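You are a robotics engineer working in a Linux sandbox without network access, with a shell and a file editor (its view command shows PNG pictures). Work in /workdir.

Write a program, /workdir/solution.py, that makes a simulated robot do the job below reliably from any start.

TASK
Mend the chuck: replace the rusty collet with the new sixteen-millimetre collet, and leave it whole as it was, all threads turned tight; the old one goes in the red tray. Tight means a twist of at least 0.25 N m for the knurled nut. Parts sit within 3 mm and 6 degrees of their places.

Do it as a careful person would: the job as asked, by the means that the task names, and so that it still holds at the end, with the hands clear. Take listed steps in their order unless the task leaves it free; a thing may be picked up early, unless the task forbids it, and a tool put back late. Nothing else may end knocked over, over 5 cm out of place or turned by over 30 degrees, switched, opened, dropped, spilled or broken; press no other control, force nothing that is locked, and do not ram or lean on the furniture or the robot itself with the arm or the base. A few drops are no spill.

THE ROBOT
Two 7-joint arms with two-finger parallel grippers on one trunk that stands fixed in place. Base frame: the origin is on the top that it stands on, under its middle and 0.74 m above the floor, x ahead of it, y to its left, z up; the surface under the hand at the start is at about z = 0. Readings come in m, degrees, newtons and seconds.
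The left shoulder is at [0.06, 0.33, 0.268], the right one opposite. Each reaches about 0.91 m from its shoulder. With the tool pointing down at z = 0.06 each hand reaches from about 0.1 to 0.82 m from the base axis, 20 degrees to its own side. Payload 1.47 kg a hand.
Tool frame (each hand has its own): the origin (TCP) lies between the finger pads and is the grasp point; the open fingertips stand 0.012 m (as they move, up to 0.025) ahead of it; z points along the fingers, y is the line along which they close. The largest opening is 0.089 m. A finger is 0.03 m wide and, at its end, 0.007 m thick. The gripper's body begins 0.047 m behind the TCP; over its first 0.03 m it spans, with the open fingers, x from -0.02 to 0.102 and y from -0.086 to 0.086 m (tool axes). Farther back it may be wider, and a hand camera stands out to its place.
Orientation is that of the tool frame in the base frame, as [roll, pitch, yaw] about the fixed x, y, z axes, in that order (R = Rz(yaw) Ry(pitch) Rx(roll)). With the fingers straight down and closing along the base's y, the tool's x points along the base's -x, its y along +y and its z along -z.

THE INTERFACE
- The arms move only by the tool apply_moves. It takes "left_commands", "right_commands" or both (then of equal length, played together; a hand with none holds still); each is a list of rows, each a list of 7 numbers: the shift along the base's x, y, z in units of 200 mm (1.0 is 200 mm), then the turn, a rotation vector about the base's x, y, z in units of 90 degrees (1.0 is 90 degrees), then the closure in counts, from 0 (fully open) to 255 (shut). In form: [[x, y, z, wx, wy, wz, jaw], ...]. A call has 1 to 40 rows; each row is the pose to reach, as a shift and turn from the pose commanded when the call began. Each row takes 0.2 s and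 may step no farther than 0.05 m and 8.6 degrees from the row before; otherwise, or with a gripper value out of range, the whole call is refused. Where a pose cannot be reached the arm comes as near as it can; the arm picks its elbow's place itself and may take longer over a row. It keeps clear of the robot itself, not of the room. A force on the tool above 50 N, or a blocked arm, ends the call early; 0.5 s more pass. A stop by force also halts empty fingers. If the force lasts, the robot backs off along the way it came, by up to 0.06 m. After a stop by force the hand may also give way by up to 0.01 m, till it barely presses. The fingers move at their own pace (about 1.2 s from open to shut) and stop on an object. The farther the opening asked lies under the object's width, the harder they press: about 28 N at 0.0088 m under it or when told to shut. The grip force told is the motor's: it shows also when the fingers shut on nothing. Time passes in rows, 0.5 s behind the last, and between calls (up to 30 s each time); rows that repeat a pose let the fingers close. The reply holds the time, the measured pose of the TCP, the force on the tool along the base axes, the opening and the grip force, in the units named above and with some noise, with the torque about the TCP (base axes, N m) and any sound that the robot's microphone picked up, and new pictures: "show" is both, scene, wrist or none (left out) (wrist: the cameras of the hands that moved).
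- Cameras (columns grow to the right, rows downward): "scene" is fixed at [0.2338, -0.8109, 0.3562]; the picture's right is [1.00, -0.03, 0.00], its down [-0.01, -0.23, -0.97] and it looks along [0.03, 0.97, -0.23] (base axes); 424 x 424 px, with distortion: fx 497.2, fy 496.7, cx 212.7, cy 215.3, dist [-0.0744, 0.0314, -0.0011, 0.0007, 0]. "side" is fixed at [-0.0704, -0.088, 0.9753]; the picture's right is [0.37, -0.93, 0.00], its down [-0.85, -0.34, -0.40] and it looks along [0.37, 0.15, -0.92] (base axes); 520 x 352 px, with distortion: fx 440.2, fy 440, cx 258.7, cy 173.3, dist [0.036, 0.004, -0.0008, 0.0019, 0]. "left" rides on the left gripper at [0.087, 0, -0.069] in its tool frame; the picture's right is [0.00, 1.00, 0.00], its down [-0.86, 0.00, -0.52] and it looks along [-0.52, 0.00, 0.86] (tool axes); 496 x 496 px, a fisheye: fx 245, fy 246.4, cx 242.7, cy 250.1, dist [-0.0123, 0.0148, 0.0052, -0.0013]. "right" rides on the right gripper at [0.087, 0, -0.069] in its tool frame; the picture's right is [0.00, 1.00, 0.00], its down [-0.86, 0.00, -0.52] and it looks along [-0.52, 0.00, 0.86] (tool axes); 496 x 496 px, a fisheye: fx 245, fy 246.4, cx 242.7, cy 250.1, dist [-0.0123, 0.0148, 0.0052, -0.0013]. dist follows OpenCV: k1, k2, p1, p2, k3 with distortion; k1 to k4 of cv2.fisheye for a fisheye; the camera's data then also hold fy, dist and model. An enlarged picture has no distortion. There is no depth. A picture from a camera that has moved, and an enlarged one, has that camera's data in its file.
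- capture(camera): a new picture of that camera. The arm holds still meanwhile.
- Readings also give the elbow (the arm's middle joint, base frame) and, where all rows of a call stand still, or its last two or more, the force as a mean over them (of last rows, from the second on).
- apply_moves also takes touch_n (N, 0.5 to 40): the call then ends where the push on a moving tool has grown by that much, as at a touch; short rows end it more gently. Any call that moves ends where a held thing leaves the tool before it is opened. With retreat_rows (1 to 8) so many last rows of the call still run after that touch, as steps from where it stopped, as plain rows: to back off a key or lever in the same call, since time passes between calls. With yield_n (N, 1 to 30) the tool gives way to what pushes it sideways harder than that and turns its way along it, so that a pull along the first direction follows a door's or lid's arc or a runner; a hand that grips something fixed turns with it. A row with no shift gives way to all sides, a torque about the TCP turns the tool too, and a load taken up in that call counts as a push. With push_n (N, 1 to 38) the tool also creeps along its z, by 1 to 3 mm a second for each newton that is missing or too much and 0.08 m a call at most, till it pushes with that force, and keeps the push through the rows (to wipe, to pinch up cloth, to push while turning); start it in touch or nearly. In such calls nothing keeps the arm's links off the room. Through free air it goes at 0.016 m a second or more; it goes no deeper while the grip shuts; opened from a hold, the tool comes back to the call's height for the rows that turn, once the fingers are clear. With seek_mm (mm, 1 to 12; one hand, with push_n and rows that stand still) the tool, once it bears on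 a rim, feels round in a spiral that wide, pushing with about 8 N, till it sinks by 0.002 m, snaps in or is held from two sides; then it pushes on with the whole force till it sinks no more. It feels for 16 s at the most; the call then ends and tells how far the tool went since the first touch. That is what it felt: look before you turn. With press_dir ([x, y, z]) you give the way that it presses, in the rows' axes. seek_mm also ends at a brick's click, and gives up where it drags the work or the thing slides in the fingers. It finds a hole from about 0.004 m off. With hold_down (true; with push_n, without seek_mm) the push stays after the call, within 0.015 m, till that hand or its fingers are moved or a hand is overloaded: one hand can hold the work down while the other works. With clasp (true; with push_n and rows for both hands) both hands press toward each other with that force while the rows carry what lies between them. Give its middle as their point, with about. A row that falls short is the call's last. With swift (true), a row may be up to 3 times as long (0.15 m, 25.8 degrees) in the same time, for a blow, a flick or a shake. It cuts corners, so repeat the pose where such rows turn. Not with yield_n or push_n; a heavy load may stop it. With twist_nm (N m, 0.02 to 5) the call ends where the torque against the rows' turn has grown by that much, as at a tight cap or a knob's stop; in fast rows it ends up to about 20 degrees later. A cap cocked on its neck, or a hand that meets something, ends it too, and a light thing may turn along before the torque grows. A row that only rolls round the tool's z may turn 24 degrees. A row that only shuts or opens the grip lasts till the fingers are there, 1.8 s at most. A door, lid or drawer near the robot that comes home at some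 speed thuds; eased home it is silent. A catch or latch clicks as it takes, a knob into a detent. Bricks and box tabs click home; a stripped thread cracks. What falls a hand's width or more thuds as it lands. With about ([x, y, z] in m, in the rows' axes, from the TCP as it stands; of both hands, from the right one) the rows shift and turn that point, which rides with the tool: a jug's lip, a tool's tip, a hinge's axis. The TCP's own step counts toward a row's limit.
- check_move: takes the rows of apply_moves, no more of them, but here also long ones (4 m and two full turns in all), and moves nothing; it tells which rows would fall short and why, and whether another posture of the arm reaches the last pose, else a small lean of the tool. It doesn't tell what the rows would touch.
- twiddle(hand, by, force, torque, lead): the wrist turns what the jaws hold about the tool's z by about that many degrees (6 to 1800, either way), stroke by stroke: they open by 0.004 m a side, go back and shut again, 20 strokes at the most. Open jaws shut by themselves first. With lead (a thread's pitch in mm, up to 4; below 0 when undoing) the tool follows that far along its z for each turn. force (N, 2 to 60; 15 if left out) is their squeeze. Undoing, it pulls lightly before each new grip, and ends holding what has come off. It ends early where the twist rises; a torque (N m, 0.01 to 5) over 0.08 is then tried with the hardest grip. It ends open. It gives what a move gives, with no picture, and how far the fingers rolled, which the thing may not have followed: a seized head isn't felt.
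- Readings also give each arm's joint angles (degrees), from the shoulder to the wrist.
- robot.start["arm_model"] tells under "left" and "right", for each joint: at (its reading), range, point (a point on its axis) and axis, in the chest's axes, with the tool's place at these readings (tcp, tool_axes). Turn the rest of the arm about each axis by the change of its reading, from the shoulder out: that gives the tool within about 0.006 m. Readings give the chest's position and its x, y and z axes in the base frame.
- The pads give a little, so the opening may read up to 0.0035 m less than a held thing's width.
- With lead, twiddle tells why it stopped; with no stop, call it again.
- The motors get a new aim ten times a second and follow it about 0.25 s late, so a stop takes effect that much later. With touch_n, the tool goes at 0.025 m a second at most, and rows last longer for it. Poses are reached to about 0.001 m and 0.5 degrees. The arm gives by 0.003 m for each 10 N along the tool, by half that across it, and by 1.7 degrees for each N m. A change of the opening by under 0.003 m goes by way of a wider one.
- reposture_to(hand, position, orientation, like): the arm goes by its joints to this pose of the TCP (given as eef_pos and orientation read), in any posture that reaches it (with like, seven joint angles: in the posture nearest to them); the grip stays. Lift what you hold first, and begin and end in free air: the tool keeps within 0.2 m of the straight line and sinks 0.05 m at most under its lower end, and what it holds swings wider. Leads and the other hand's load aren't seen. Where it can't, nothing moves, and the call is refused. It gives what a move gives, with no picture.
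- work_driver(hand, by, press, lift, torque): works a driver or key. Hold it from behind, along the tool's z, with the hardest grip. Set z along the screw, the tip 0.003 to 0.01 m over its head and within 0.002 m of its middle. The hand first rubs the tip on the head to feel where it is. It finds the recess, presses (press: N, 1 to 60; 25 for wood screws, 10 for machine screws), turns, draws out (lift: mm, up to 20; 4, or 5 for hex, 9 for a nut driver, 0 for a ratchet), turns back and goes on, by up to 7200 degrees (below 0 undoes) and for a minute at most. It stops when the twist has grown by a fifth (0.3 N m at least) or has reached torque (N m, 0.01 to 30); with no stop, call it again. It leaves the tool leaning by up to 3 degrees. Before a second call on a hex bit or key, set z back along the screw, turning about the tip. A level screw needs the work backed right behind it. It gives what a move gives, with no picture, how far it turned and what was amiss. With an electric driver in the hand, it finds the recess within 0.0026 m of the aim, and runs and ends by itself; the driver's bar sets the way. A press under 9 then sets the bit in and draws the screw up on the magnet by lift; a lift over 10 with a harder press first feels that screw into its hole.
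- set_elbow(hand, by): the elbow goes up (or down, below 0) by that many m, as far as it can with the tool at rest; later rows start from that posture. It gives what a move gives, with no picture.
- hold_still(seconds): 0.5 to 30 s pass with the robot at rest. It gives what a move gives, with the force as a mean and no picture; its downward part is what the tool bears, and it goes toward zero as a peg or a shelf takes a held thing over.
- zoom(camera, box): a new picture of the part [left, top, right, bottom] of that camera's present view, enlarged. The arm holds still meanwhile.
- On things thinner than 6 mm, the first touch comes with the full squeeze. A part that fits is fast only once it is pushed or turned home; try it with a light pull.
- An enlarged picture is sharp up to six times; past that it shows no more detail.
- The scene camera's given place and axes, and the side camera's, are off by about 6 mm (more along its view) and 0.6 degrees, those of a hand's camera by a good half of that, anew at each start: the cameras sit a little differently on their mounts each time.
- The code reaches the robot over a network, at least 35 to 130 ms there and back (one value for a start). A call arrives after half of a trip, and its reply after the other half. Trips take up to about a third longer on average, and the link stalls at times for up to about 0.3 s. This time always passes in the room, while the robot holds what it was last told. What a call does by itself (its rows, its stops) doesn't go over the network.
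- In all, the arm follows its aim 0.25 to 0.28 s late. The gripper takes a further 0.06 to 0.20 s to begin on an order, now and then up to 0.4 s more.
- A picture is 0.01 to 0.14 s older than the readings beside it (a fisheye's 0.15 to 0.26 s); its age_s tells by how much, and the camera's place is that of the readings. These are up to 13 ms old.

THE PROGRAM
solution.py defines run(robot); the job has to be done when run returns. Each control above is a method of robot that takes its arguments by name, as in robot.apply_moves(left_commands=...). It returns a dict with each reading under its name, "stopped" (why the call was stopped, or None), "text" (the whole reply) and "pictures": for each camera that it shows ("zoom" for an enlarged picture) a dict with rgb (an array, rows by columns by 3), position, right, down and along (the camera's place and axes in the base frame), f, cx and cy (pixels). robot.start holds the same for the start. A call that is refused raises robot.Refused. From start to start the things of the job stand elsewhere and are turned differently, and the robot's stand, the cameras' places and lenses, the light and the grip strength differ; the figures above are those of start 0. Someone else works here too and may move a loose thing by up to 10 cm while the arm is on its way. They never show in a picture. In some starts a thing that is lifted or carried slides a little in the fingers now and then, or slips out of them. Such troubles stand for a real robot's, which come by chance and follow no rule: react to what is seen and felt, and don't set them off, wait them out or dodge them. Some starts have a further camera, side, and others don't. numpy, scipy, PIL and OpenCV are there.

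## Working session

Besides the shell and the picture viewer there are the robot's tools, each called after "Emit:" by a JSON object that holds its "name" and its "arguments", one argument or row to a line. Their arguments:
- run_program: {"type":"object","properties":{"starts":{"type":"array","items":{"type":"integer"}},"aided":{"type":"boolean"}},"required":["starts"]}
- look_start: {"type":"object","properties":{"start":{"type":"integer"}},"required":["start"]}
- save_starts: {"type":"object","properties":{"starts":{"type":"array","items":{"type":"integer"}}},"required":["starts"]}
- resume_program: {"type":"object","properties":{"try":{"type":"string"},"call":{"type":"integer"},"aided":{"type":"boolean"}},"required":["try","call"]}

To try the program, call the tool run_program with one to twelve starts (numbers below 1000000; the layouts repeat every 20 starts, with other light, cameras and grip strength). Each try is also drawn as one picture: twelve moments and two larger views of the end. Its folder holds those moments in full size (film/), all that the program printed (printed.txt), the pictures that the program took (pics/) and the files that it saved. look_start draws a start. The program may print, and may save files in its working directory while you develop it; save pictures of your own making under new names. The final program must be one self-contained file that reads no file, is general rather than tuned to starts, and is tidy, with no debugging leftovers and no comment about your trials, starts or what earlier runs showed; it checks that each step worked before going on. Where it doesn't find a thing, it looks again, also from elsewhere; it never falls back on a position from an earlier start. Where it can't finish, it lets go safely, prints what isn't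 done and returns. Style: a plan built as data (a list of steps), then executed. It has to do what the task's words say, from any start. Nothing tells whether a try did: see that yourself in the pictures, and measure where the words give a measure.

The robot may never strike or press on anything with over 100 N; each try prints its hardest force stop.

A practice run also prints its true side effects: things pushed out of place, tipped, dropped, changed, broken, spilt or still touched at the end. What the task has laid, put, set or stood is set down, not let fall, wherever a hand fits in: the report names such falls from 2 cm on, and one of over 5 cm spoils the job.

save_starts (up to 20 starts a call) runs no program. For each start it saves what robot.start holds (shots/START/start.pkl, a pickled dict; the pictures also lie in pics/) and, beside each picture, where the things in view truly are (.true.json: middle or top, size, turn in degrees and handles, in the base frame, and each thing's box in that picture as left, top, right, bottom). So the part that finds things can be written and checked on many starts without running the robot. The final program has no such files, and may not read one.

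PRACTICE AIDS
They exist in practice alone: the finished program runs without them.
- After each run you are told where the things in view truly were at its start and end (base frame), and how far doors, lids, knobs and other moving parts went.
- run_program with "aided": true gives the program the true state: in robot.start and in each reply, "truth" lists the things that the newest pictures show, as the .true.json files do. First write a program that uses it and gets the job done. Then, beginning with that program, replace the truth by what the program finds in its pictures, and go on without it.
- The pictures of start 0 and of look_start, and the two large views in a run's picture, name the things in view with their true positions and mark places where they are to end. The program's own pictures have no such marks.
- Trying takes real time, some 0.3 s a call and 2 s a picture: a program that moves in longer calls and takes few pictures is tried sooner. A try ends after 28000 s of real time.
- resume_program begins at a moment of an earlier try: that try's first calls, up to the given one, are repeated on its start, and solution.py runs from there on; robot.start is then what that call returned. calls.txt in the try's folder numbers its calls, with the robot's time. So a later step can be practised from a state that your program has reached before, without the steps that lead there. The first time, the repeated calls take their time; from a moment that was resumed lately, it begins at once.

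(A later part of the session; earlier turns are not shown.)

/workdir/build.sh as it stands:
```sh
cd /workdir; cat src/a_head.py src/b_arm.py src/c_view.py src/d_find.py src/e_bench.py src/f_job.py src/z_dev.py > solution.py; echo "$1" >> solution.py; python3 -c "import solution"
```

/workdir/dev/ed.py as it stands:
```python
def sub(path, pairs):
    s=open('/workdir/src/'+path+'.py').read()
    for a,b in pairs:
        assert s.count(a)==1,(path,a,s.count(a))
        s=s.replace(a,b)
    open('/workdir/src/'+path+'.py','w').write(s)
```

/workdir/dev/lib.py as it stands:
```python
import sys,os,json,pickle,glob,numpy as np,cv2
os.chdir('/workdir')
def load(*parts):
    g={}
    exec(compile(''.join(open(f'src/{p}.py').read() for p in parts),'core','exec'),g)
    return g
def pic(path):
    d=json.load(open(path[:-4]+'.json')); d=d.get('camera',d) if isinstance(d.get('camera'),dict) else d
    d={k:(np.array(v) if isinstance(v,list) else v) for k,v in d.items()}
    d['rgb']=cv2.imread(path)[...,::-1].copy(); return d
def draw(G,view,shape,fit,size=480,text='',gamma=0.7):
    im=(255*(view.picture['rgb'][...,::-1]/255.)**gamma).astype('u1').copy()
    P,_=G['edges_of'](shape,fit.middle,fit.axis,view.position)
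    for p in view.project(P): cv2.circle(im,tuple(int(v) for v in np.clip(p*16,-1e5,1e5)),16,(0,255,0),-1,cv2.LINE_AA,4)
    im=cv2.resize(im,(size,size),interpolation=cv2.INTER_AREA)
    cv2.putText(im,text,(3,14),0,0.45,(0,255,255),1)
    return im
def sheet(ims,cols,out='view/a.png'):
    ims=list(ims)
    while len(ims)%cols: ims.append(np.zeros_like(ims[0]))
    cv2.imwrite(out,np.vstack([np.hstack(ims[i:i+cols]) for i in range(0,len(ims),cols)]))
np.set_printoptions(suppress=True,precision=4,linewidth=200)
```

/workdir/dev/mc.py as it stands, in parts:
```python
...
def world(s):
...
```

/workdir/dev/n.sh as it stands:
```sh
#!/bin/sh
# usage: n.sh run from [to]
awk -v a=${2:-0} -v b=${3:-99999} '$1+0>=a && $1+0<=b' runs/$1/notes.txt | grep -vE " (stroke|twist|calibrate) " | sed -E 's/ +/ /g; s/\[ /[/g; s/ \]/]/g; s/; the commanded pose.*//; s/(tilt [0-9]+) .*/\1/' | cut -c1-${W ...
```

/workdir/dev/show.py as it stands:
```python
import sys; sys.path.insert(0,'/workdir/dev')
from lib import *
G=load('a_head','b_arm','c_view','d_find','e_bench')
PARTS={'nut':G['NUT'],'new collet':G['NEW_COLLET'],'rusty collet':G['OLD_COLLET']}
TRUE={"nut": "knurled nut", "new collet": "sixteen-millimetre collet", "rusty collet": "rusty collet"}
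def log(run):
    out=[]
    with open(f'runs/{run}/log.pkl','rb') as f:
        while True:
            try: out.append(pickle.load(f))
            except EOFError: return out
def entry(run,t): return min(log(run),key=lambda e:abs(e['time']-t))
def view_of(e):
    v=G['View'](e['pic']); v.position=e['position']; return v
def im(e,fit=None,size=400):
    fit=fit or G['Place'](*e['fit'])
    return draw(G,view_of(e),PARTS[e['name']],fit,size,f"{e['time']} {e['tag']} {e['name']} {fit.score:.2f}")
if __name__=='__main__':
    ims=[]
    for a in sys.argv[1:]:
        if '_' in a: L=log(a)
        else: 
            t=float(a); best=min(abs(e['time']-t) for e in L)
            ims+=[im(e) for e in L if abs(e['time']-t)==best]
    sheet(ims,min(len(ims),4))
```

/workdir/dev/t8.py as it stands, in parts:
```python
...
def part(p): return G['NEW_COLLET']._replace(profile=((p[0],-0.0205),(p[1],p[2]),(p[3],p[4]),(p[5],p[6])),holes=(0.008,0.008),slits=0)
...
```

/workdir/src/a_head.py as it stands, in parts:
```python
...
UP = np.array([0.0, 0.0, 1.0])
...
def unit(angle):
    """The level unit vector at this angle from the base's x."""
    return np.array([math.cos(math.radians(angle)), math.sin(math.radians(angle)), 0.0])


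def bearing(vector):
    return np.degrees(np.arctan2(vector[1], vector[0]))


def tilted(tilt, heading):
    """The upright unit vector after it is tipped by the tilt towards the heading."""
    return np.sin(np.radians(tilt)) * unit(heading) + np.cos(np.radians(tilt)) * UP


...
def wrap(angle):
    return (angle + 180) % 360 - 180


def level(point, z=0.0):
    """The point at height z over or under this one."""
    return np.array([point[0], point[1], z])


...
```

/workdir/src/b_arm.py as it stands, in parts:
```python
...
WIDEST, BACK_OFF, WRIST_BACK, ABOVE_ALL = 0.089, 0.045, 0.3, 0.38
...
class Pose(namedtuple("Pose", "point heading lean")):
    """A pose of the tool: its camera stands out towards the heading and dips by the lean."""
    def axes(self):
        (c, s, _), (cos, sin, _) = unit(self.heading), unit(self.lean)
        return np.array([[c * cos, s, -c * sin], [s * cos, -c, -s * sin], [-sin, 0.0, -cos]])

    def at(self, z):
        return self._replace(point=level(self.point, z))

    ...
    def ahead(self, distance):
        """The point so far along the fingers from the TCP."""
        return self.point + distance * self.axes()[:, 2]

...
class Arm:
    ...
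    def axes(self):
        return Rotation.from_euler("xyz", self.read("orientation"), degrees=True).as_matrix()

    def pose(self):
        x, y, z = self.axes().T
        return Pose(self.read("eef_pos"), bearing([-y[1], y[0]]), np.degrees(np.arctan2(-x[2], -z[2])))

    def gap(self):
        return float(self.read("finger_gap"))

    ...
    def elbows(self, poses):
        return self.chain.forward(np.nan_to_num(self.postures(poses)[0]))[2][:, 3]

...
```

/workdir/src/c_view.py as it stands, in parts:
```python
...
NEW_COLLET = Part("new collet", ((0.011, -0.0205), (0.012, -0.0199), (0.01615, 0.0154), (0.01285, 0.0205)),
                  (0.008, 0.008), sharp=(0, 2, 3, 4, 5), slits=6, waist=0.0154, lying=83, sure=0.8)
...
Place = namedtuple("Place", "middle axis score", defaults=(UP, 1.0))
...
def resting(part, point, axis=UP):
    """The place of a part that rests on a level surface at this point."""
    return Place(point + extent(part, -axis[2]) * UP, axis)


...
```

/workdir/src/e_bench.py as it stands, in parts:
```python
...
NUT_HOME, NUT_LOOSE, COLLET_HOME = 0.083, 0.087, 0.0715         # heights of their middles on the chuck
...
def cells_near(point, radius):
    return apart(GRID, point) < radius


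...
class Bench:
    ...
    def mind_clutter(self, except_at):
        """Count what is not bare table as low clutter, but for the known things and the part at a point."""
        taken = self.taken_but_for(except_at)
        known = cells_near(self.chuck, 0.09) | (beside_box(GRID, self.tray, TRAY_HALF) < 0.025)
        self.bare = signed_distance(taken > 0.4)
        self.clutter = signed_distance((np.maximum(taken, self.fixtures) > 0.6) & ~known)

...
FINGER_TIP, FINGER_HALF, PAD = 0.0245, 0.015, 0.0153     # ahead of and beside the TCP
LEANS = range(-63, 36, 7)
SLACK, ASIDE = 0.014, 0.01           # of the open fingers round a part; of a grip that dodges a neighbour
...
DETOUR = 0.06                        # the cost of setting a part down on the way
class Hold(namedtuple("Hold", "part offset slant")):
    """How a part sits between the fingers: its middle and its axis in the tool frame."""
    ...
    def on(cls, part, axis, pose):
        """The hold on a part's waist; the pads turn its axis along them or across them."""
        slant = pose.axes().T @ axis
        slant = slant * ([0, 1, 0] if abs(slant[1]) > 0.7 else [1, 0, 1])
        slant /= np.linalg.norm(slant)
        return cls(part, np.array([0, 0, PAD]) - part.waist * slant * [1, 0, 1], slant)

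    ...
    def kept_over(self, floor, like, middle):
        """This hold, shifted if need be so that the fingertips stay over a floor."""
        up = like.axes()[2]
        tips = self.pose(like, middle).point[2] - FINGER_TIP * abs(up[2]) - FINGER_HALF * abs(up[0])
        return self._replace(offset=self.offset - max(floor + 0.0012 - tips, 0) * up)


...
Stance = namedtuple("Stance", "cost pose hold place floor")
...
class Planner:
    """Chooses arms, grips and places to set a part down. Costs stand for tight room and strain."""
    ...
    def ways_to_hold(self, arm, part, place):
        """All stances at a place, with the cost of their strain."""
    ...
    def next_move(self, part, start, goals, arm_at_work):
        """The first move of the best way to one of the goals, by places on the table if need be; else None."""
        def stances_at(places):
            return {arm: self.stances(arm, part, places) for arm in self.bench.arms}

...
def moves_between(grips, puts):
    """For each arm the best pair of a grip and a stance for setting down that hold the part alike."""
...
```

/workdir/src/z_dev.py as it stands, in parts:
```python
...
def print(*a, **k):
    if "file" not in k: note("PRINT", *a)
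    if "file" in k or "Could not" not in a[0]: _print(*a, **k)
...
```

```bash
cd /workdir; cat > /tmp/el.py <<'E'
import sys,re; sys.path.insert(0,'/workdir/dev')
from show import *
st=pickle.load(open(sorted(glob.glob('shots/*/start.pkl'))[0],'rb'))
class R: start=st
link=G['Link'](R)
for side in ('left','right'):
    arm=G['Arm'](link,side); rows=[]
    for f in sorted(glob.glob('runs/0[34]*/joints.txt')):
        last=None
        for l in open(f):
            t,s,c=l.split()[:3]; g=[np.array(x.split(),float) for x in re.findall(r'\[([^\]]*)\]',l)]
            if s==side[0] and g[0][2]<0.2 and len(g)>3 and (last is None or np.linalg.norm(g[0]-last)>0.06):
                rows.append((G['Pose'](g[0],g[1][2],g[1][1]),g[3],f.split('/')[1],t)); last=g[0]
    sg=-arm.sign
    pred=sg*arm.elbows([r[0].at(0.16) for r in rows])[:,1]; act=np.array([sg*r[1][1] for r in rows]); lean=np.array([r[0].lean for r in rows])
    print(side)
    for lo,hi in ((0,.33),(.33,.36),(.36,.38),(.38,.4),(.4,.42),(.42,.44),(.44,.46),(.46,.6)):
        m=(pred>=lo)&(pred<hi)
        if m.any(): print(' ',lo,hi,m.sum(),'actual',np.percentile(act[m],[50,90,100]).round(2),'upright',(m&(abs(lean)<10)).sum())
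    if side=='left':
        for i in np.argsort(-act)[:7]: print('  ',rows[i][0].point,rows[i][0][1:],round(pred[i],3),act[i])
E
python3 /tmp/el.py | sed 's/np.float64//g'; cat dev/mc.py
```

```text
left
  0 0.33 207 actual [0.25 0.32 0.38] upright 144
  0.33 0.36 72 actual [0.32 0.36 0.56] upright 62
  0.36 0.38 13 actual [0.36 0.47 0.57] upright 5
  0.38 0.4 26 actual [0.38 0.41 0.42] upright 18
  0.4 0.42 9 actual [0.34 0.39 0.41] upright 6
  0.42 0.44 5 actual [0.38 0.55 0.62] upright 1
  0.44 0.46 3 actual [0.36 0.56 0.61] upright 2
  0.46 0.6 1 actual [0.36 0.36 0.36] upright 1
   [0.28  0.144 0.07 ] ((-90.0), (-21.0)) 0.435 0.62
   [0.271 0.252 0.117] ((7.0), (-21.0)) 0.453 0.61
   [0.361 0.176 0.074] ((-90.0), (-56.0)) 0.371 0.57
   [0.45  0.27  0.077] ((45.0), (35.0)) 0.338 0.56
   [0.388 0.149 0.027] ((-91.0), (-56.0)) 0.355 0.54
   [0.388 0.17  0.116] ((-91.0), (-49.0)) 0.362 0.49
   [0.37  0.162 0.123] ((-130.0), (-4.0)) 0.348 0.46
right
  0 0.33 341 actual [0.26 0.33 0.54] upright 215
  0.33 0.36 116 actual [0.33 0.37 0.53] upright 82
  0.36 0.38 183 actual [0.35 0.38 0.51] upright 170
  0.38 0.4 35 actual [0.37 0.41 0.53] upright 26
  0.4 0.42 22 actual [0.41 0.57 0.61] upright 5
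  0.42 0.44 25 actual [0.4  0.45 0.6 ] upright 15
  0.44 0.46 28 actual [0.42 0.46 0.48] upright 21
  0.46 0.6 23 actual [0.43 0.45 0.55] upright 9
import sys,time; sys.path.insert(0,'/workdir/dev')
from lib import *
G=load('a_head','b_arm','c_view','d_find','e_bench')
globals().update({k:v for k,v in G.items() if not k.startswith('__')})
class R: pass
def world(s):
    st=pickle.load(open(f'shots/{s}/start.pkl','rb')); T={}
    for f in glob.glob(f'shots/{s}/pics/*.true.json'):
        for t in json.load(open(f))['things']: T[t['name']]=t
    r=R(); r.start=st; link=Link(r); arms=Arm(link,'right'),Arm(link,'left'); b=Bench(arms)
    b.chuck=level(T['knurled nut']['centre'])
    b.tray=Placed(level(T['red tray']['top']),T['red tray']['yaw'])
    b.leaflet=Placed(level(T['collet leaflet']['centre']),T['collet leaflet']['yaw'])
    b.taken[:]=0.5
    b.taken[(GRID[...,0]>0.0)&(GRID[...,0]<0.6)&(np.abs(GRID[...,1])<0.5)]=0
    d=(GRID-b.leaflet.point); b.taken[(np.abs(d@unit(b.leaflet.yaw))<0.26)&(d@unit(b.leaflet.yaw+90)>-0.105)]=0.5
    for a in arms: b.taken[cells_near(a.base,0.08)]=0.5
    b.taken[cells_near(np.zeros(3),0.06)]=0.5
    b.taken[cells_near(b.chuck,0.085)]=1; b.taken[beside_box(GRID,b.tray,TRAY_HALF)<0.008]=1
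    c=T.get('four-millimetre collet')
    if c: b.taken[beside_box(GRID,Placed(level(c['centre'])+0.054*unit(c['yaw']),c['yaw']),(0.09,0.032))<0]=1
    return arms,b,T
if __name__=='__main__':
  rng=np.random.default_rng(int(sys.argv[1])); N=int(sys.argv[2]); part={'c':NEW_COLLET,'n':NUT}[sys.argv[3]]
  for s in map(int,sys.argv[4:] or range(20)):
    try: arms,b,T=world(s)
    except KeyError as e: print(s,'missing',e); continue
    P=Planner(b); b.mind_clutter(b.chuck)
    if part.slits:
        nut=P.stances(arms[0],NUT,P.spare_places(NUT,[UP],4,0.05))[0].place.middle; b.taken[cells_near(nut,0.032)]=1
    base=b.taken.copy(); out=[]; t0=time.time()
    for k in range(N):
        b.taken=base.copy(); b.mind_clutter(b.chuck)
        while True:
            p=b.chuck+rng.uniform(0.09,0.28)*unit(rng.uniform(0,360))
            if p[0]>0.08 and read_plan(b.bare,p[None])[0]>0.02: break
        ax=tilted(part.lying,rng.uniform(0,360)) if rng.random()<(0.85 if part.slits else 0.3) else -UP
        place=resting(part,p,ax); goal=Place(level(b.chuck,COLLET_HOME if part.slits else NUT_LOOSE)); arm=arms[0]; seq=''
        first=place
        for n in range(7):
            b.taken=base.copy(); b.taken[cells_near(place.middle,0.03)]=1; b.mind_clutter(place.middle)
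            try:
                m=P.next_move(part,place,[goal],arm)
                if not m: raise Trouble("no hand gets at")
            except Trouble as e: seq+=f'!{str(e)[:14]}@{np.round(place.middle[:2],2)}{bearing(place.axis):.0f}/{place.axis[2]:.0f}'; break
            arm=m.arm; place=m.goal; seq+='G' if place is goal else 'u' if place.axis[2]>0.9 else 'i' if place.axis[2]<-0.9 else 'l'
            if place is goal: break
        out.append(seq)
    print(s,f'{time.time()-t0:.0f}s',*out,flush=True)
```

```bash
cd /workdir; cat > /tmp/pl.py <<'E'
import sys; sys.path.insert(0,'/workdir/dev')
from mc import *
arms,b,T=world(11); P=Planner(b); b.taken[cells_near(np.array([0.247,0,0]),0.03)]=1; base=b.taken.copy()
for p in ([0.5,0.217,0],[0.39,0.3,0],[0.38,0.13,0]):
  for ax in (-UP,tilted(83,90),tilted(83,-90)):
    place=resting(NEW_COLLET,np.array(p,float),ax); goal=Place(level(b.chuck,COLLET_HOME)); arm=arms[0]; out=[]
    for n in range(7):
        b.taken=base.copy(); b.mind_clutter(place.middle); m=P.next_move(NEW_COLLET,place,[goal],arm)
        if not m: out.append('none'); break
        out.append(f"{m.arm.side[0]} h{wrap(m.grip.pose.heading):.0f} l{m.grip.pose.lean}"); arm,place=m.arm,m.goal
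        if place is goal: break
    print(p,ax.round(1),' | '.join(out))
E
export OMP_NUM_THREADS=1 OPENBLAS_NUM_THREADS=1; python3 /tmp/pl.py
cat > /tmp/e.py <<'E'
import sys; sys.path.insert(0,'dev')
from ed import sub
sub('e_bench',[('''                yield Stance(strain + doubt, pose, hold, place, floor)
''','''                if arm.side == "left":       # fingers that point to the right throw its elbow towards the fence
                    strain += 0.25 * max(-pose.axes()[1, 2] - 0.3, 0)
                yield Stance(strain + doubt, pose, hold, place, floor)
''')])
E
python3 /tmp/e.py; echo; python3 /tmp/pl.py
```

```text
[0.5, 0.217, 0] [-0. -0. -1.] l h-74 l-63 | l h45 l-63
[0.5, 0.217, 0] [0.  1.  0.1] l h90 l21
[0.5, 0.217, 0] [ 0.  -1.   0.1] l h-90 l21
[0.39, 0.3, 0] [-0. -0. -1.] l h-5 l35 | l h45 l21
[0.39, 0.3, 0] [0.  1.  0.1] l h90 l21
[0.39, 0.3, 0] [ 0.  -1.   0.1] l h-90 l21
[0.38, 0.13, 0] [-0. -0. -1.] l h13 l35 | l h45 l21
[0.38, 0.13, 0] [0.  1.  0.1] r h90 l21
[0.38, 0.13, 0] [ 0.  -1.   0.1] r h90 l0 | l h-90 l21

[0.5, 0.217, 0] [-0. -0. -1.] l h46 l-63 | r h90 l21
[0.5, 0.217, 0] [0.  1.  0.1] l h-90 l0 | l h45 l-63
[0.5, 0.217, 0] [ 0.  -1.   0.1] l h90 l0 | l h45 l-63
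[0.39, 0.3, 0] [-0. -0. -1.] l h-5 l35 | l h45 l35
[0.39, 0.3, 0] [0.  1.  0.1] l h-90 l0 | l h45 l-63
[0.39, 0.3, 0] [ 0.  -1.   0.1] l h-90 l35
[0.38, 0.13, 0] [-0. -0. -1.] l h28 l-63 | r h90 l21
[0.38, 0.13, 0] [0.  1.  0.1] r h90 l21
[0.38, 0.13, 0] [ 0.  -1.   0.1] l h90 l0 | l h45 l-63
```

```bash
cd /workdir; cat > /tmp/e.py <<'E'
import sys; sys.path.insert(0,'dev')
from ed import sub
sub('e_bench',[('''                if arm.side == "left":       # fingers that point to the right throw its elbow towards the fence
                    strain += 0.25 * max(-pose.axes()[1, 2] - 0.3, 0)
''','''                if pose.ahead(-WRIST_BACK)[1] > max(abs(arm.base[1]), middle[1] + WRIST_BACK / 2):
                    strain += 2 * DETOUR     # a wrist swung out to the left throws the elbow towards the fence
''')])
E
python3 /tmp/e.py; export OMP_NUM_THREADS=1 OPENBLAS_NUM_THREADS=1; python3 /tmp/pl.py; sh build.sh "PATIENCE=1200"; cat dev/sum.sh
```

```text
[0.5, 0.217, 0] [-0. -0. -1.] l h-134 l35 | l h45 l21
[0.5, 0.217, 0] [0.  1.  0.1] l h90 l21
[0.5, 0.217, 0] [ 0.  -1.   0.1] l h-90 l21
[0.39, 0.3, 0] [-0. -0. -1.] l h-5 l35 | l h45 l21
[0.39, 0.3, 0] [0.  1.  0.1] l h90 l21
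[0.39, 0.3, 0] [ 0.  -1.   0.1] l h-90 l21
[0.38, 0.13, 0] [-0. -0. -1.] l h13 l35 | l h45 l21
[0.38, 0.13, 0] [0.  1.  0.1] r h90 l21
[0.38, 0.13, 0] [ 0.  -1.   0.1] r h90 l0 | l h-90 l21
#!/bin/sh
# usage: sum.sh prefix
for r in runs/$1_start*; do echo "== $(basename $r) twist $(grep ' twist ' $r/notes.txt | awk '{printf "%s ", $4}' | tail -c 40)"; grep -E "PRINT|CRASH|TEXT|STOP" $r/notes.txt | grep -vE "torque grew|mended|STOP.*left the tool|thud|so far" | sed -E 's/the (right|left) arm was stopped: stopped in row [0-9]+ .(right|left) hand.: //; s/; the commanded.*//; s/PRINT (Could not )?//' | cut -c1-130; done
```

Emit:
{"name": "run_program", "arguments": {
  "starts": [111,104,119],
  "aided": true
}}

```text
start 111: the program ran to its end; ended at 532 s after 294 calls; force stops 0; side effects: none; picture: runs/049_start111/film.png
truly, at the start (base frame, m): sixteen-millimetre collet middle [0.173, -0.483, 0.021], turned -90.0 degrees; knurled nut middle [0.205, -0.16, 0.083], turned -90.0 degrees; rusty collet middle [0.205, -0.16, 0.072], turned -90.0 degrees; red tray top [0.175, 0.23, 0.004], turned -93.0 degrees; collet leaflet middle [0.471, -0.189, 0.133], turned -85.0 degrees; four-millimetre collet middle [0.301, -0.29, 0.029], turned -106.0 degrees
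truly, at the end (base frame, m): sixteen-millimetre collet middle [0.241, -0.449, 0.015], turned -44.0 degrees; knurled nut middle [0.256, -0.1, 0.022], turned 33.0 degrees; rusty collet middle [0.173, 0.232, 0.025], turned -42.0 degrees; red tray top [0.175, 0.23, 0.004], turned -93.0 degrees; ten-millimetre collet middle [0.286, -0.342, 0.029], turned -89.0 degrees; four-millimetre collet middle [0.301, -0.29, 0.029], turned -106.0 degrees; collet block middle [0.282, -0.341, 0.01], turned -106.0 degrees; collet leaflet middle [0.471, -0.189, 0.133], turned -85.0 degrees
Not done: seat the new collet in the chuck; put the nut on its thread; turn the nut tight; take the hands clear.

start 104: the program ran to its end; ended at 319 s after 185 calls; force stops 0; side effects: none; picture: runs/049_start104/film.png
truly, at the start (base frame, m): sixteen-millimetre collet middle [0.197, -0.4, 0.021], turned 55.0 degrees; knurled nut middle [0.305, -0.11, 0.083], turned -90.0 degrees; rusty collet middle [0.305, -0.11, 0.072], turned -90.0 degrees; red tray top [0.198, 0.15, 0.004], turned -104.0 degrees; collet leaflet middle [0.566, -0.047, 0.133], turned -91.0 degrees; four-millimetre collet middle [0.417, -0.218, 0.029], turned -90.0 degrees; ten-millimetre collet middle [0.417, -0.272, 0.029], turned -73.0 degrees; collet block middle [0.413, -0.272, 0.01], turned -90.0 degrees; scrap tray middle [0.198, 0.15, 0.016], turned -104.0 degrees
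truly, at the end (base frame, m): sixteen-millimetre collet middle [0.305, -0.111, 0.072], turned 119.0 degrees; knurled nut middle [0.305, -0.11, 0.082], turned 19.0 degrees; rusty collet middle [0.195, 0.152, 0.025], turned -59.0 degrees; red tray top [0.198, 0.15, 0.004], turned -104.0 degrees; four-millimetre collet middle [0.417, -0.218, 0.029], turned -90.0 degrees; ten-millimetre collet middle [0.417, -0.272, 0.029], turned -73.0 degrees; collet block middle [0.413, -0.272, 0.01], turned -90.0 degrees; collet leaflet middle [0.566, -0.047, 0.133], turned -91.0 degrees
The nut is turned tight with 0.57 N m.
The chuck is mended.

start 119: the program ran to its end; ended at 353 s after 207 calls; force stops 0; side effects: none; picture: runs/049_start119/film.png
truly, at the start (base frame, m): sixteen-millimetre collet middle [0.048, -0.211, 0.021], turned -17.0 degrees; knurled nut middle [0.205, -0.01, 0.083], turned -90.0 degrees; rusty collet middle [0.205, -0.01, 0.072], turned -90.0 degrees; red tray top [0.323, 0.347, 0.004], turned -100.0 degrees; collet leaflet middle [0.499, 0.024, 0.133], turned -76.0 degrees; four-millimetre collet middle [0.273, -0.179, 0.029], turned -76.0 degrees; ten-millimetre collet middle [0.286, -0.232, 0.029], turned -59.0 degrees; collet block middle [0.282, -0.233, 0.01], turned -76.0 degrees; scrap tray middle [0.323, 0.347, 0.016], turned -100.0 degrees
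truly, at the end (base frame, m): sixteen-millimetre collet middle [0.205, -0.01, 0.072], turned -17.0 degrees; knurled nut middle [0.205, -0.01, 0.082], turned -30.0 degrees; rusty collet middle [0.319, 0.353, 0.025], turned -18.0 degrees; red tray top [0.323, 0.347, 0.004], turned -100.0 degrees; four-millimetre collet middle [0.273, -0.179, 0.029], turned -76.0 degrees; collet leaflet middle [0.499, 0.024, 0.133], turned -76.0 degrees; ten-millimetre collet middle [0.286, -0.232, 0.029], turned -59.0 degrees; scrap tray middle [0.323, 0.347, 0.016], turned -100.0 degrees; collet block middle [0.282, -0.233, 0.01], turned -76.0 degrees
The nut is turned tight with 0.59 N m.
The chuck is mended.
```

```bash
cd /workdir; cp old/final_047.py solution.py; for r in runs/049_*; do echo $r; grep -E "PRINT|CRASH" $r/notes.txt | sed 's/; the commanded.*//' | cut -c1-190; done
```

```text
runs/049_start104
309.8 r PRINT The nut is turned tight with 0.57 N m.
318.8 r PRINT The chuck is mended.
runs/049_start111
126.2 l PRINT Could not unscrew the nut and set it aside: the left arm was stopped: stopped in row 15 (left hand): the held thing left the tool
196.5 r PRINT Could not seat the new collet in the chuck: the right arm was stopped: stopped in row 9 (right hand): the held thing left the tool
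213.2 r PRINT Could not seat the new collet in the chuck: the fingers met something on the way in.
229.8 r PRINT Could not seat the new collet in the chuck: the fingers met something on the way in.
249.4 r PRINT Could not seat the new collet in the chuck: the fingers met something on the way in.
268.2 r PRINT Could not seat the new collet in the chuck: the fingers met something on the way in.
285.6 r PRINT Could not seat the new collet in the chuck: the fingers met something on the way in.
302.8 r PRINT Could not seat the new collet in the chuck: the fingers met something on the way in.
320.7 r PRINT Could not seat the new collet in the chuck: the fingers met something on the way in.
337.9 r PRINT Could not seat the new collet in the chuck: the fingers met something on the way in.
354.4 r PRINT Could not seat the new collet in the chuck: the fingers met something on the way in.
372.0 r PRINT Could not seat the new collet in the chuck: the fingers met something on the way in.
389.0 r PRINT Could not seat the new collet in the chuck: the fingers met something on the way in.
406.2 r PRINT Could not seat the new collet in the chuck: the fingers met something on the way in.
423.6 r PRINT Could not seat the new collet in the chuck: the fingers met something on the way in.
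440.5 r PRINT Could not seat the new collet in the chuck: the fingers met something on the way in.
457.9 r PRINT Could not seat the new collet in the chuck: the fingers met something on the way in.
475.3 r PRINT Could not seat the new collet in the chuck: the fingers met something on the way in.
492.1 r PRINT Could not seat the new collet in the chuck: the fingers met something on the way in.
509.9 r PRINT Could not seat the new collet in the chuck: the fingers met something on the way in.
527.6 r PRINT Could not seat the new collet in the chuck: the fingers met something on the way in.
532.3 r PRINT Not done: seat the new collet in the chuck; put the nut on its thread; turn the nut tight; take the hands clear.
runs/049_start119
224.6 r PRINT Could not put the nut on its thread: the right arm was stopped: stopped in row 11 (right hand): the held thing left the tool
343.6 r PRINT The nut is turned tight with 0.59 N m.
352.8 r PRINT The chuck is mended.
```

```bash
cd /workdir; W=170 sh dev/n.sh 049_start111 196 252 | grep -v "head pan"; grep " move " runs/049_start111/notes.txt | awk '$1>200{print $4,$(NF-13),$0}' | grep -oE "(left|right) \[[^]]*\] h-?[0-9]+ l-?[0-9]+" | tr '\n' ';' | sed -E 's/ +/ /g'; echo; awk '$1>=205 && $1<=232' runs/049_start111/joints.txt | sed -E 's/ +/ /g' | cut -c1-110; python3 dev/show.py 049_start111 202 208 225 244
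```

```text
196.5 r STOP stopped in row 9 (right hand): the held thing left the tool
196.5 r PRINT Could not seat the new collet in the chuck: the right arm was stopped: stopped in row 9 (right hand): the held thing left the tool
199.0 r step seat the new collet in the chuck
202.2 r points [[0.26, -0.44], [0.18, 0.23], [0.19, -0.47], [0.06, 0.42], [0.63, -0.03], [0.24, -0.08]]
202.2 r see new collet [0.2785 -0.3876 0.0143] ax [-0.97 0.21 0.12] s 0.50 err [37.5 61.4 -0.7] tilt 82
202.2 r see new collet [0.2401 -0.4512 0.0143] ax [0.75 0.65 0.12] s 1.06 err [-0.9 -2.2 -0.7] tilt 82
202.2 r move right [0.2632 -0.4311 0.0315] h41 l21 [0.2049 -0.1597 0.0715] ax [0. 0. 1.] s 1.00 True
209.3 r see new collet [0.2411 -0.4491 0.0143] ax [0.75 0.65 0.12] s 1.30 err [0.1 -0.1 -0.7] tilt 82
213.2 r PRINT Could not seat the new collet in the chuck: the fingers met something on the way in.
215.7 r step seat the new collet in the chuck
219.3 r points [[0.26, -0.44], [0.17, 0.24], [0.18, -0.47], [0.1, 0.42], [0.24, -0.09], [0.02, 0.03]]
219.3 r see new collet [0.24 -0.4513 0.0143] ax [0.75 0.65 0.12] s 1.06 err [-1. -2.3 -0.7] tilt 82
219.3 r move right [0.2631 -0.4312 0.0315] h41 l21 [0.2049 -0.1597 0.0715] ax [0. 0. 1.] s 1.00 True
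226.0 r see new collet [0.2402 -0.4498 0.0143] ax [0.75 0.65 0.12] s 1.29 err [-0.8 -0.8 -0.7] tilt 82
229.8 r PRINT Could not seat the new collet in the chuck: the fingers met something on the way in.
232.3 r step seat the new collet in the chuck
235.9 r points [[0.25, -0.44], [0.18, 0.23], [0.19, -0.47], [0.02, 0.43], [0.24, -0.08], [0.19, -0.16]]
235.9 r see new collet [0.2399 -0.4515 0.0143] ax [0.76 0.64 0.12] s 1.07 err [-1.1 -2.5 -0.7] tilt 82
235.9 r move right [0.2411 -0.4529 0.0295] h310 l7 [0.28 0.08 0.0143] ax [0. 0.99 0.12] s 1.00 False
244.8 r see new collet [0.2409 -0.4484 0.0143] ax [0.74 0.66 0.12] s 1.37 err [-0.1 0.6 -0.7] tilt 82
249.4 r PRINT Could not seat the new collet in the chuck: the fingers met something on the way in.
251.9 r step seat the new collet in the chuck
right [ 0.2632 -0.4311 0.0315] h41 l21;right [ 0.2631 -0.4312 0.0315] h41 l21;right [ 0.2411 -0.4529 0.0295] h310 l7;right [ 0.2631 -0.4318 0.0315] h41 l21;right [ 0.2632 -0.431 0.0315] h41 l21;right [ 0.2629 -0.4315 0.0315] h41 l21;right [ 0.2412 -0.4529 0.0295] h310 l7;right [ 0.2634 -0.4315 0.0315] h40 l21;right [ 0.2631 -0.4317 0.0315] h40 l21;right [ 0.2412 -0.4527 0.0295] h311 l7;right [ 0.2633 -0.4308 0.0315] h41 l21;right [ 0.2631 -0.431 0.0315] h41 l21;right [ 0.2629 -0.4314 0.0315] h41 l21;right [ 0.2629 -0.4318 0.0315] h40 l21;right [ 0.2411 -0.4527 0.0295] h311 l7;right [ 0.263 -0.4315 0.0315] h40 l21;right [ 0.2631 -0.4315 0.0315] h41 l21;right [ 0.2409 -0.4525 0.0295] h310 l7;right [ 0.2631 -0.4319 0.0315] h40 l21;
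209.3 r apply [ 0.272 -0.426 0.076] [-180. 21. 41.] [ 0 -20 -12 164 -26 53 -33] [ 0.01 -0.34 0.56]
210.7 r apply [ 0.27 -0.424 0.076] [-180. 21. 41.] [ 0 -21 -11 165 -26 53 -33] [ 0. -0.34 0.56]
213.2 r apply [ 0.266 -0.428 0.047] [-180. 21. 41.] [ -2 -15 -12 166 -29 45 -31] [ 0.03 -0.34 0.57]
214.4 r apply [ 0.266 -0.427 0.047] [-180. 21. 41.] [ -2 -15 -12 166 -29 45 -31] [ 0.03 -0.34 0.57]
215.7 r apply [ 0.272 -0.422 0.09 ] [180. 21. 41.] [ 0 -24 -10 164 -25 56 -33] [-0.01 -0.34 0.56]
219.3 r apply [ 0.346 -0.166 0.421] [-180. -0. 30.] [ 14 -26 11 110 5 96 -6] [-0.03 -0.34 0.56]
226.0 r apply [ 0.27 -0.425 0.075] [180. 21. 41.] [ -1 -21 -11 165 -26 52 -32] [ 0. -0.34 0.56]
227.3 r apply [ 0.27 -0.425 0.075] [180. 21. 41.] [ -1 -21 -11 165 -26 52 -32] [ 0. -0.34 0.56]
229.8 r apply [ 0.264 -0.428 0.047] [180. 21. 41.] [ -2 -16 -12 167 -29 45 -31] [ 0.03 -0.34 0.57]
231.0 r apply [ 0.264 -0.427 0.047] [180. 21. 41.] [ -2 -16 -12 167 -29 45 -30] [ 0.03 -0.34 0.57]
```

View /workdir/view/a.png

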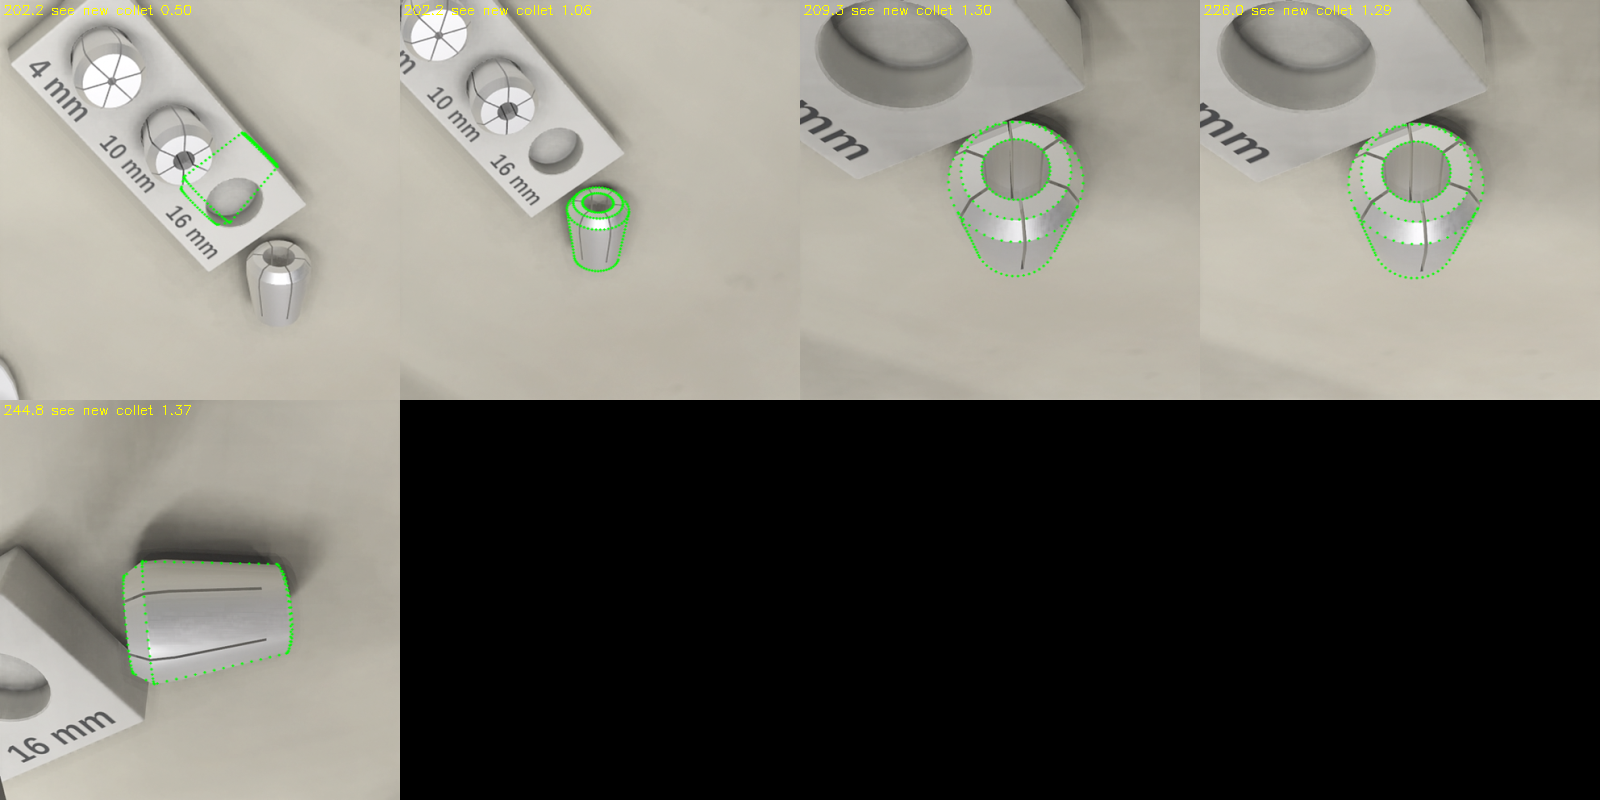

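```bash
cd /workdir; cat > /tmp/e.py <<'E'
import sys; sys.path.insert(0,'dev')
from ed import sub
sub('e_bench',[
('''    def ways_to_hold(self, arm, part, place):
        """All stances at a place, with the cost of their strain."""
''','''    def ways_to_hold(self, arm, part, place, dodge):
        """All stances at a place, on the part's waist or dodging beside it, with the cost of their strain."""
'''),
('''        headings, manners = outward + np.arange(-135, 136, 15), [(lean, 0.0) for lean in LEANS]
        if abs(axis[2]) < 0.9:
            headings, manners = bearing(axis) + np.arange(0, 360, 90), manners + [(0, -ASIDE), (0, ASIDE)]
''','''        headings = bearing(axis) + np.arange(0, 360, 90) if lies(place) else outward + np.arange(-135, 136, 15)
'''),
('''            for lean, aside in manners:
                pose = Pose(middle, heading, lean)
                plain = Hold.on(part, axis, pose)
                hold = plain._replace(offset=plain.offset + [aside, 0, 0]).kept_over(floor, pose, middle)
''','''            asides = -ASIDE, ASIDE, 1.6 * part.waist * axis @ unit(heading)
            for lean, aside in product(DODGING_LEANS, asides) if dodge else product(LEANS, [0.0]):
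                pose = Pose(middle, heading, lean)
                plain = Hold.on(part, axis, pose)
                hold = plain._replace(offset=plain.offset + aside * unit(heading) @ pose.axes())
                hold = hold.kept_over(floor, pose, middle)
'''),
('LEANS = range(-63, 36, 7)\n','LEANS, DODGING_LEANS = range(-63, 36, 7), range(-28, 29, 7)\n'),
('def stances(self, arm, part, places, slant=None):','def stances(self, arm, part, places, slant=None, dodge=False):'),
('self.ways_to_hold(arm, part, place)\n','self.ways_to_hold(arm, part, place, dodge)\n'),
('''        def stances_at(places):
            return {arm: self.stances(arm, part, places) for arm in self.bench.arms}
''','''        def stances_at(places, dodge=False):
            return {arm: self.stances(arm, part, places, dodge=dodge) for arm in self.bench.arms}
'''),
('''            stops = stances_at(places)
''','''            stops, dodges = stances_at(places), stances_at([start] if lies(start) else [], dodge=True)
'''),
('''                moves += moves_between(grips, puts)
        return min''','''                lying = {arm: [stance for stance in puts[arm] if lies(stance.place)] for arm in puts}
                moves += moves_between(grips, puts) + moves_between(dodges, lying)
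        return min'''),
])
sub('c_view',[('''def resting_axes(part, step=15):''','''def lies(place):
    return abs(place.axis[2]) < 0.9


def resting_axes(part, step=15):''')])
sub('f_job',[('if abs(place.axis[2]) < 0.9 else 0','if lies(place) else 0')])
E
python3 /tmp/e.py; grep -h " gap " runs/049_start111/notes.txt | awk '{print $4}' | sort | uniq -c | tr '\n' ' '; echo
cat > /tmp/pl2.py <<'E'
import sys; sys.path.insert(0,'/workdir/dev')
from mc import *
for s,p,h in ((11,[0.241,-0.449,0],41),(14,[0.117,0.041,0],227)):
    arms,b,T=world(s); P=Planner(b); b.fixtures=b.taken.copy()
    place=resting(NEW_COLLET,np.array(p,float),tilted(83,h)); goal=Place(level(b.chuck,COLLET_HOME)); arm=arms[0]
    b.mind_clutter(place.middle)
    for n in range(8):
        t=time.time(); m=P.next_move(NEW_COLLET,place,[goal],arm)
        if not m: print('none'); break
        print(f"{m.arm.side[0]} h{wrap(m.grip.pose.heading):.0f} l{m.grip.pose.lean} cost {m.cost:.3f} pad along axis {(m.grip.pose.ahead(PAD)-place.middle)@place.axis:.4f} z {m.grip.pose.ahead(PAD)[2]:.4f}",m.goal.middle.round(2),m.goal.axis.round(1),f'{time.time()-t:.1f}s'); P.failed.append(m.grip.pose)
E
export OMP_NUM_THREADS=1 OPENBLAS_NUM_THREADS=1; python3 /tmp/pl2.py
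```

```text
      1 0.0309       1 0.0316       2 0.0499       2 0.05       1 0.0501 
r h41 l21 cost 0.081 pad along axis 0.0252 z 0.0172 [ 0.2  -0.16  0.07] [0. 0. 1.] 2.2s
r h41 l21 cost 0.132 pad along axis 0.0252 z 0.0172 [ 0.2  -0.16  0.07] [0. 0. 1.] 2.1s
r h-49 l7 cost 0.153 pad along axis 0.0000 z 0.0143 [0.26 0.02 0.01] [0.  1.  0.1] 2.2s
r h-139 l-21 cost 0.154 pad along axis -0.0089 z 0.0162 [0.16 0.1  0.01] [ 0.7 -0.7  0.1] 2.2s
r h-49 l14 cost 0.173 pad along axis 0.0000 z 0.0143 [0.26 0.02 0.01] [0.  1.  0.1] 2.2s
r h41 l21 cost 0.185 pad along axis 0.0252 z 0.0172 [ 0.2  -0.16  0.07] [0. 0. 1.] 2.4s
r h41 l14 cost 0.192 pad along axis 0.0055 z 0.0162 [0.26 0.02 0.01] [0.7 0.7 0.1] 2.4s
r h-49 l7 cost 0.255 pad along axis 0.0000 z 0.0143 [0.26 0.02 0.01] [0.  1.  0.1] 2.4s
r h47 l7 cost 0.159 pad along axis 0.0055 z 0.0162 [ 0.2  -0.02  0.01] [-0.  -1.   0.1] 2.1s
r h47 l0 cost 0.183 pad along axis -0.0089 z 0.0162 [ 0.2  -0.02  0.01] [-0.  -1.   0.1] 2.1s
r h47 l7 cost 0.184 pad along axis 0.0253 z 0.0162 [ 0.2  -0.02  0.01] [-0.  -1.   0.1] 2.3s
r h47 l7 cost 0.265 pad along axis 0.0154 z 0.0162 [ 0.2  -0.02  0.01] [-0.  -1.   0.1] 2.2s
r h47 l0 cost 0.285 pad along axis -0.0089 z 0.0162 [ 0.2  -0.02  0.01] [-0.  -1.   0.1] 2.3s
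r h47 l7 cost 0.334 pad along axis 0.0253 z 0.0162 [ 0.2  -0.02  0.01] [-0.  -1.   0.1] 2.3s
r h47 l7 cost 0.368 pad along axis 0.0055 z 0.0162 [ 0.2  -0.02  0.01] [-0.  -1.   0.1] 2.4s
r h47 l0 cost 0.408 pad along axis -0.0089 z 0.0162 [ 0.2  -0.02  0.01] [-0.  -1.   0.1] 2.4s
```

```bash
cd /workdir; cat > /tmp/e.py <<'E'
import sys; sys.path.insert(0,'dev')
from ed import sub
sub('e_bench',[('''    def opening(self):
''','''    def fills(self, gap):
        """Whether fingers that stand so far apart can have the part between them, at its waist or its taper."""
        return -0.006 < gap - self.gap() < 0.004

    def opening(self):
''')])
sub('f_job',[('return self.hold and abs(self.arm.gap() - self.hold.gap()) < 0.004','return self.hold and self.hold.fills(self.arm.gap())'),
('if abs(gap - hold.gap()) > 0.004:','if not hold.fills(gap):')])
E
python3 /tmp/e.py; cat >> src/z_dev.py <<'E'
FORCE = False
_next = Planner.next_move
_forced = {}
def _force(self, part, start, goals, arm):
    if FORCE and part.slits and lies(start) and part not in _forced:
        _forced[part] = 1; keep = self.failed; h = bearing(start.axis)
        self.failed = 4 * ([Pose(start.middle + a * start.axis + PAD * UP, h, 0) for a in (0.012, 0.024)] + [Pose(start.middle + PAD * UP, h + 90, 0)])
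        try: return _next(self, part, start, goals, arm)
        finally: self.failed = keep
    return _next(self, part, start, goals, arm)
Planner.next_move = _force
E
sh build.sh "PATIENCE=900; FORCE=True; INJECT=0.7; SEED=11; LIMIT=1"
```

```text
(no output)
```

Emit:
{"name": "run_program", "arguments": {
  "starts": [111,74,120,123],
  "aided": true
}}

```text
start 111: the program ran to its end; ended at 471 s after 273 calls; force stops 0; side effects: none; picture: runs/050_start111/film.png
truly, at the start (base frame, m): sixteen-millimetre collet middle [0.173, -0.483, 0.021], turned -90.0 degrees; knurled nut middle [0.205, -0.16, 0.083], turned -90.0 degrees; rusty collet middle [0.205, -0.16, 0.072], turned -90.0 degrees; red tray top [0.175, 0.23, 0.004], turned -93.0 degrees; collet leaflet middle [0.471, -0.189, 0.133], turned -85.0 degrees; four-millimetre collet middle [0.301, -0.29, 0.029], turned -106.0 degrees
truly, at the end (base frame, m): sixteen-millimetre collet middle [0.205, -0.159, 0.072], turned -176.0 degrees; knurled nut middle [0.205, -0.16, 0.082], turned -98.0 degrees; rusty collet middle [0.176, 0.233, 0.018], turned -174.0 degrees; red tray top [0.175, 0.23, 0.004], turned -93.0 degrees; collet leaflet middle [0.471, -0.189, 0.133], turned -85.0 degrees; four-millimetre collet middle [0.301, -0.29, 0.029], turned -106.0 degrees; ten-millimetre collet middle [0.286, -0.342, 0.029], turned -89.0 degrees; scrap tray middle [0.175, 0.23, 0.016], turned -93.0 degrees
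The nut is turned tight with 0.67 N m.
The chuck is mended.

start 74: the program ran to its end; ended at 505 s after 418 calls; force stops 2, the hardest at 50 N; side effects: none; picture: runs/050_start74/film.png
truly, at the start (base frame, m): sixteen-millimetre collet middle [0.235, -0.031, 0.021], turned 66.0 degrees; knurled nut middle [0.279, 0.131, 0.083], turned -135.0 degrees; rusty collet middle [0.279, 0.131, 0.072], turned -135.0 degrees; red tray top [0.499, 0.505, 0.004], turned -129.0 degrees; collet leaflet middle [0.559, 0.127, 0.133], turned -126.0 degrees; scrap tray middle [0.499, 0.505, 0.016], turned -129.0 degrees; four-millimetre collet middle [0.144, 0.157, 0.029], turned -125.0 degrees; ten-millimetre collet middle [0.113, 0.113, 0.029], turned -108.0 degrees
truly, at the end (base frame, m): sixteen-millimetre collet middle [0.283, 0.134, 0.089], turned 117.0 degrees; knurled nut middle [0.427, 0.313, 0.014], turned 45.0 degrees; rusty collet middle [0.497, 0.509, 0.025], turned -67.0 degrees; red tray top [0.499, 0.505, 0.004], turned -129.0 degrees; collet leaflet middle [0.559, 0.127, 0.133], turned -126.0 degrees
Not done: seat the new collet in the chuck; put the nut on its thread; turn the nut tight; take the hands clear.

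start 120: the program ran to its end; ended at 796 s after 658 calls; force stops 3, the hardest at 58 N; side effects: none; picture: runs/050_start120/film.png
truly, at the start (base frame, m): sixteen-millimetre collet middle [0.418, -0.244, 0.021], turned -34.0 degrees; knurled nut middle [0.305, -0.11, 0.083], turned -90.0 degrees; rusty collet middle [0.305, -0.11, 0.072], turned -90.0 degrees; red tray top [0.184, 0.197, 0.004], turned -114.0 degrees; four-millimetre collet middle [0.29, -0.263, 0.029], turned -115.0 degrees; ten-millimetre collet middle [0.267, -0.312, 0.029], turned -98.0 degrees; collet leaflet middle [0.536, 0.068, 0.133], turned -106.0 degrees; collet block middle [0.263, -0.31, 0.01], turned -115.0 degrees
truly, at the end (base frame, m): sixteen-millimetre collet middle [0.305, -0.111, 0.072], turned -3.0 degrees; knurled nut middle [0.338, 0.608, 0.025], turned 66.0 degrees; rusty collet middle [0.184, 0.198, 0.025], turned -114.0 degrees; red tray top [0.184, 0.197, 0.004], turned -114.0 degrees; four-millimetre collet middle [0.29, -0.263, 0.029], turned -115.0 degrees; ten-millimetre collet middle [0.267, -0.312, 0.029], turned -98.0 degrees; collet block middle [0.263, -0.31, 0.01], turned -115.0 degrees
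Not done: put the nut on its thread; turn the nut tight; take the hands clear.

start 123: the program ran to its end; ended at 346 s after 206 calls; force stops 0; side effects: none; picture: runs/050_start123/film.png
truly, at the start (base frame, m): sixteen-millimetre collet middle [0.37, -0.264, 0.021], turned 97.0 degrees; knurled nut middle [0.305, -0.11, 0.083], turned -90.0 degrees; rusty collet middle [0.305, -0.11, 0.072], turned -90.0 degrees; red tray top [0.291, 0.152, 0.004], turned -113.0 degrees; collet leaflet middle [0.583, 0.03, 0.133], turned -79.0 degrees; ten-millimetre collet middle [0.206, -0.293, 0.029], turned -55.0 degrees; scrap tray middle [0.291, 0.152, 0.016], turned -113.0 degrees; four-millimetre collet middle [0.189, -0.242, 0.029], turned -72.0 degrees; collet block middle [0.202, -0.294, 0.01], turned -72.0 degrees
truly, at the end (base frame, m): sixteen-millimetre collet middle [0.305, -0.11, 0.072], turned 127.0 degrees; knurled nut middle [0.305, -0.11, 0.082], turned -17.0 degrees; rusty collet middle [0.303, 0.119, 0.025], turned -77.0 degrees; red tray top [0.291, 0.152, 0.004], turned -113.0 degrees; four-millimetre collet middle [0.189, -0.242, 0.029], turned -72.0 degrees; ten-millimetre collet middle [0.206, -0.293, 0.029], turned -55.0 degrees; scrap tray middle [0.291, 0.152, 0.016], turned -113.0 degrees; collet leaflet middle [0.583, 0.03, 0.133], turned -79.0 degrees
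The nut is turned tight with 0.53 N m.
The chuck is mended.
```

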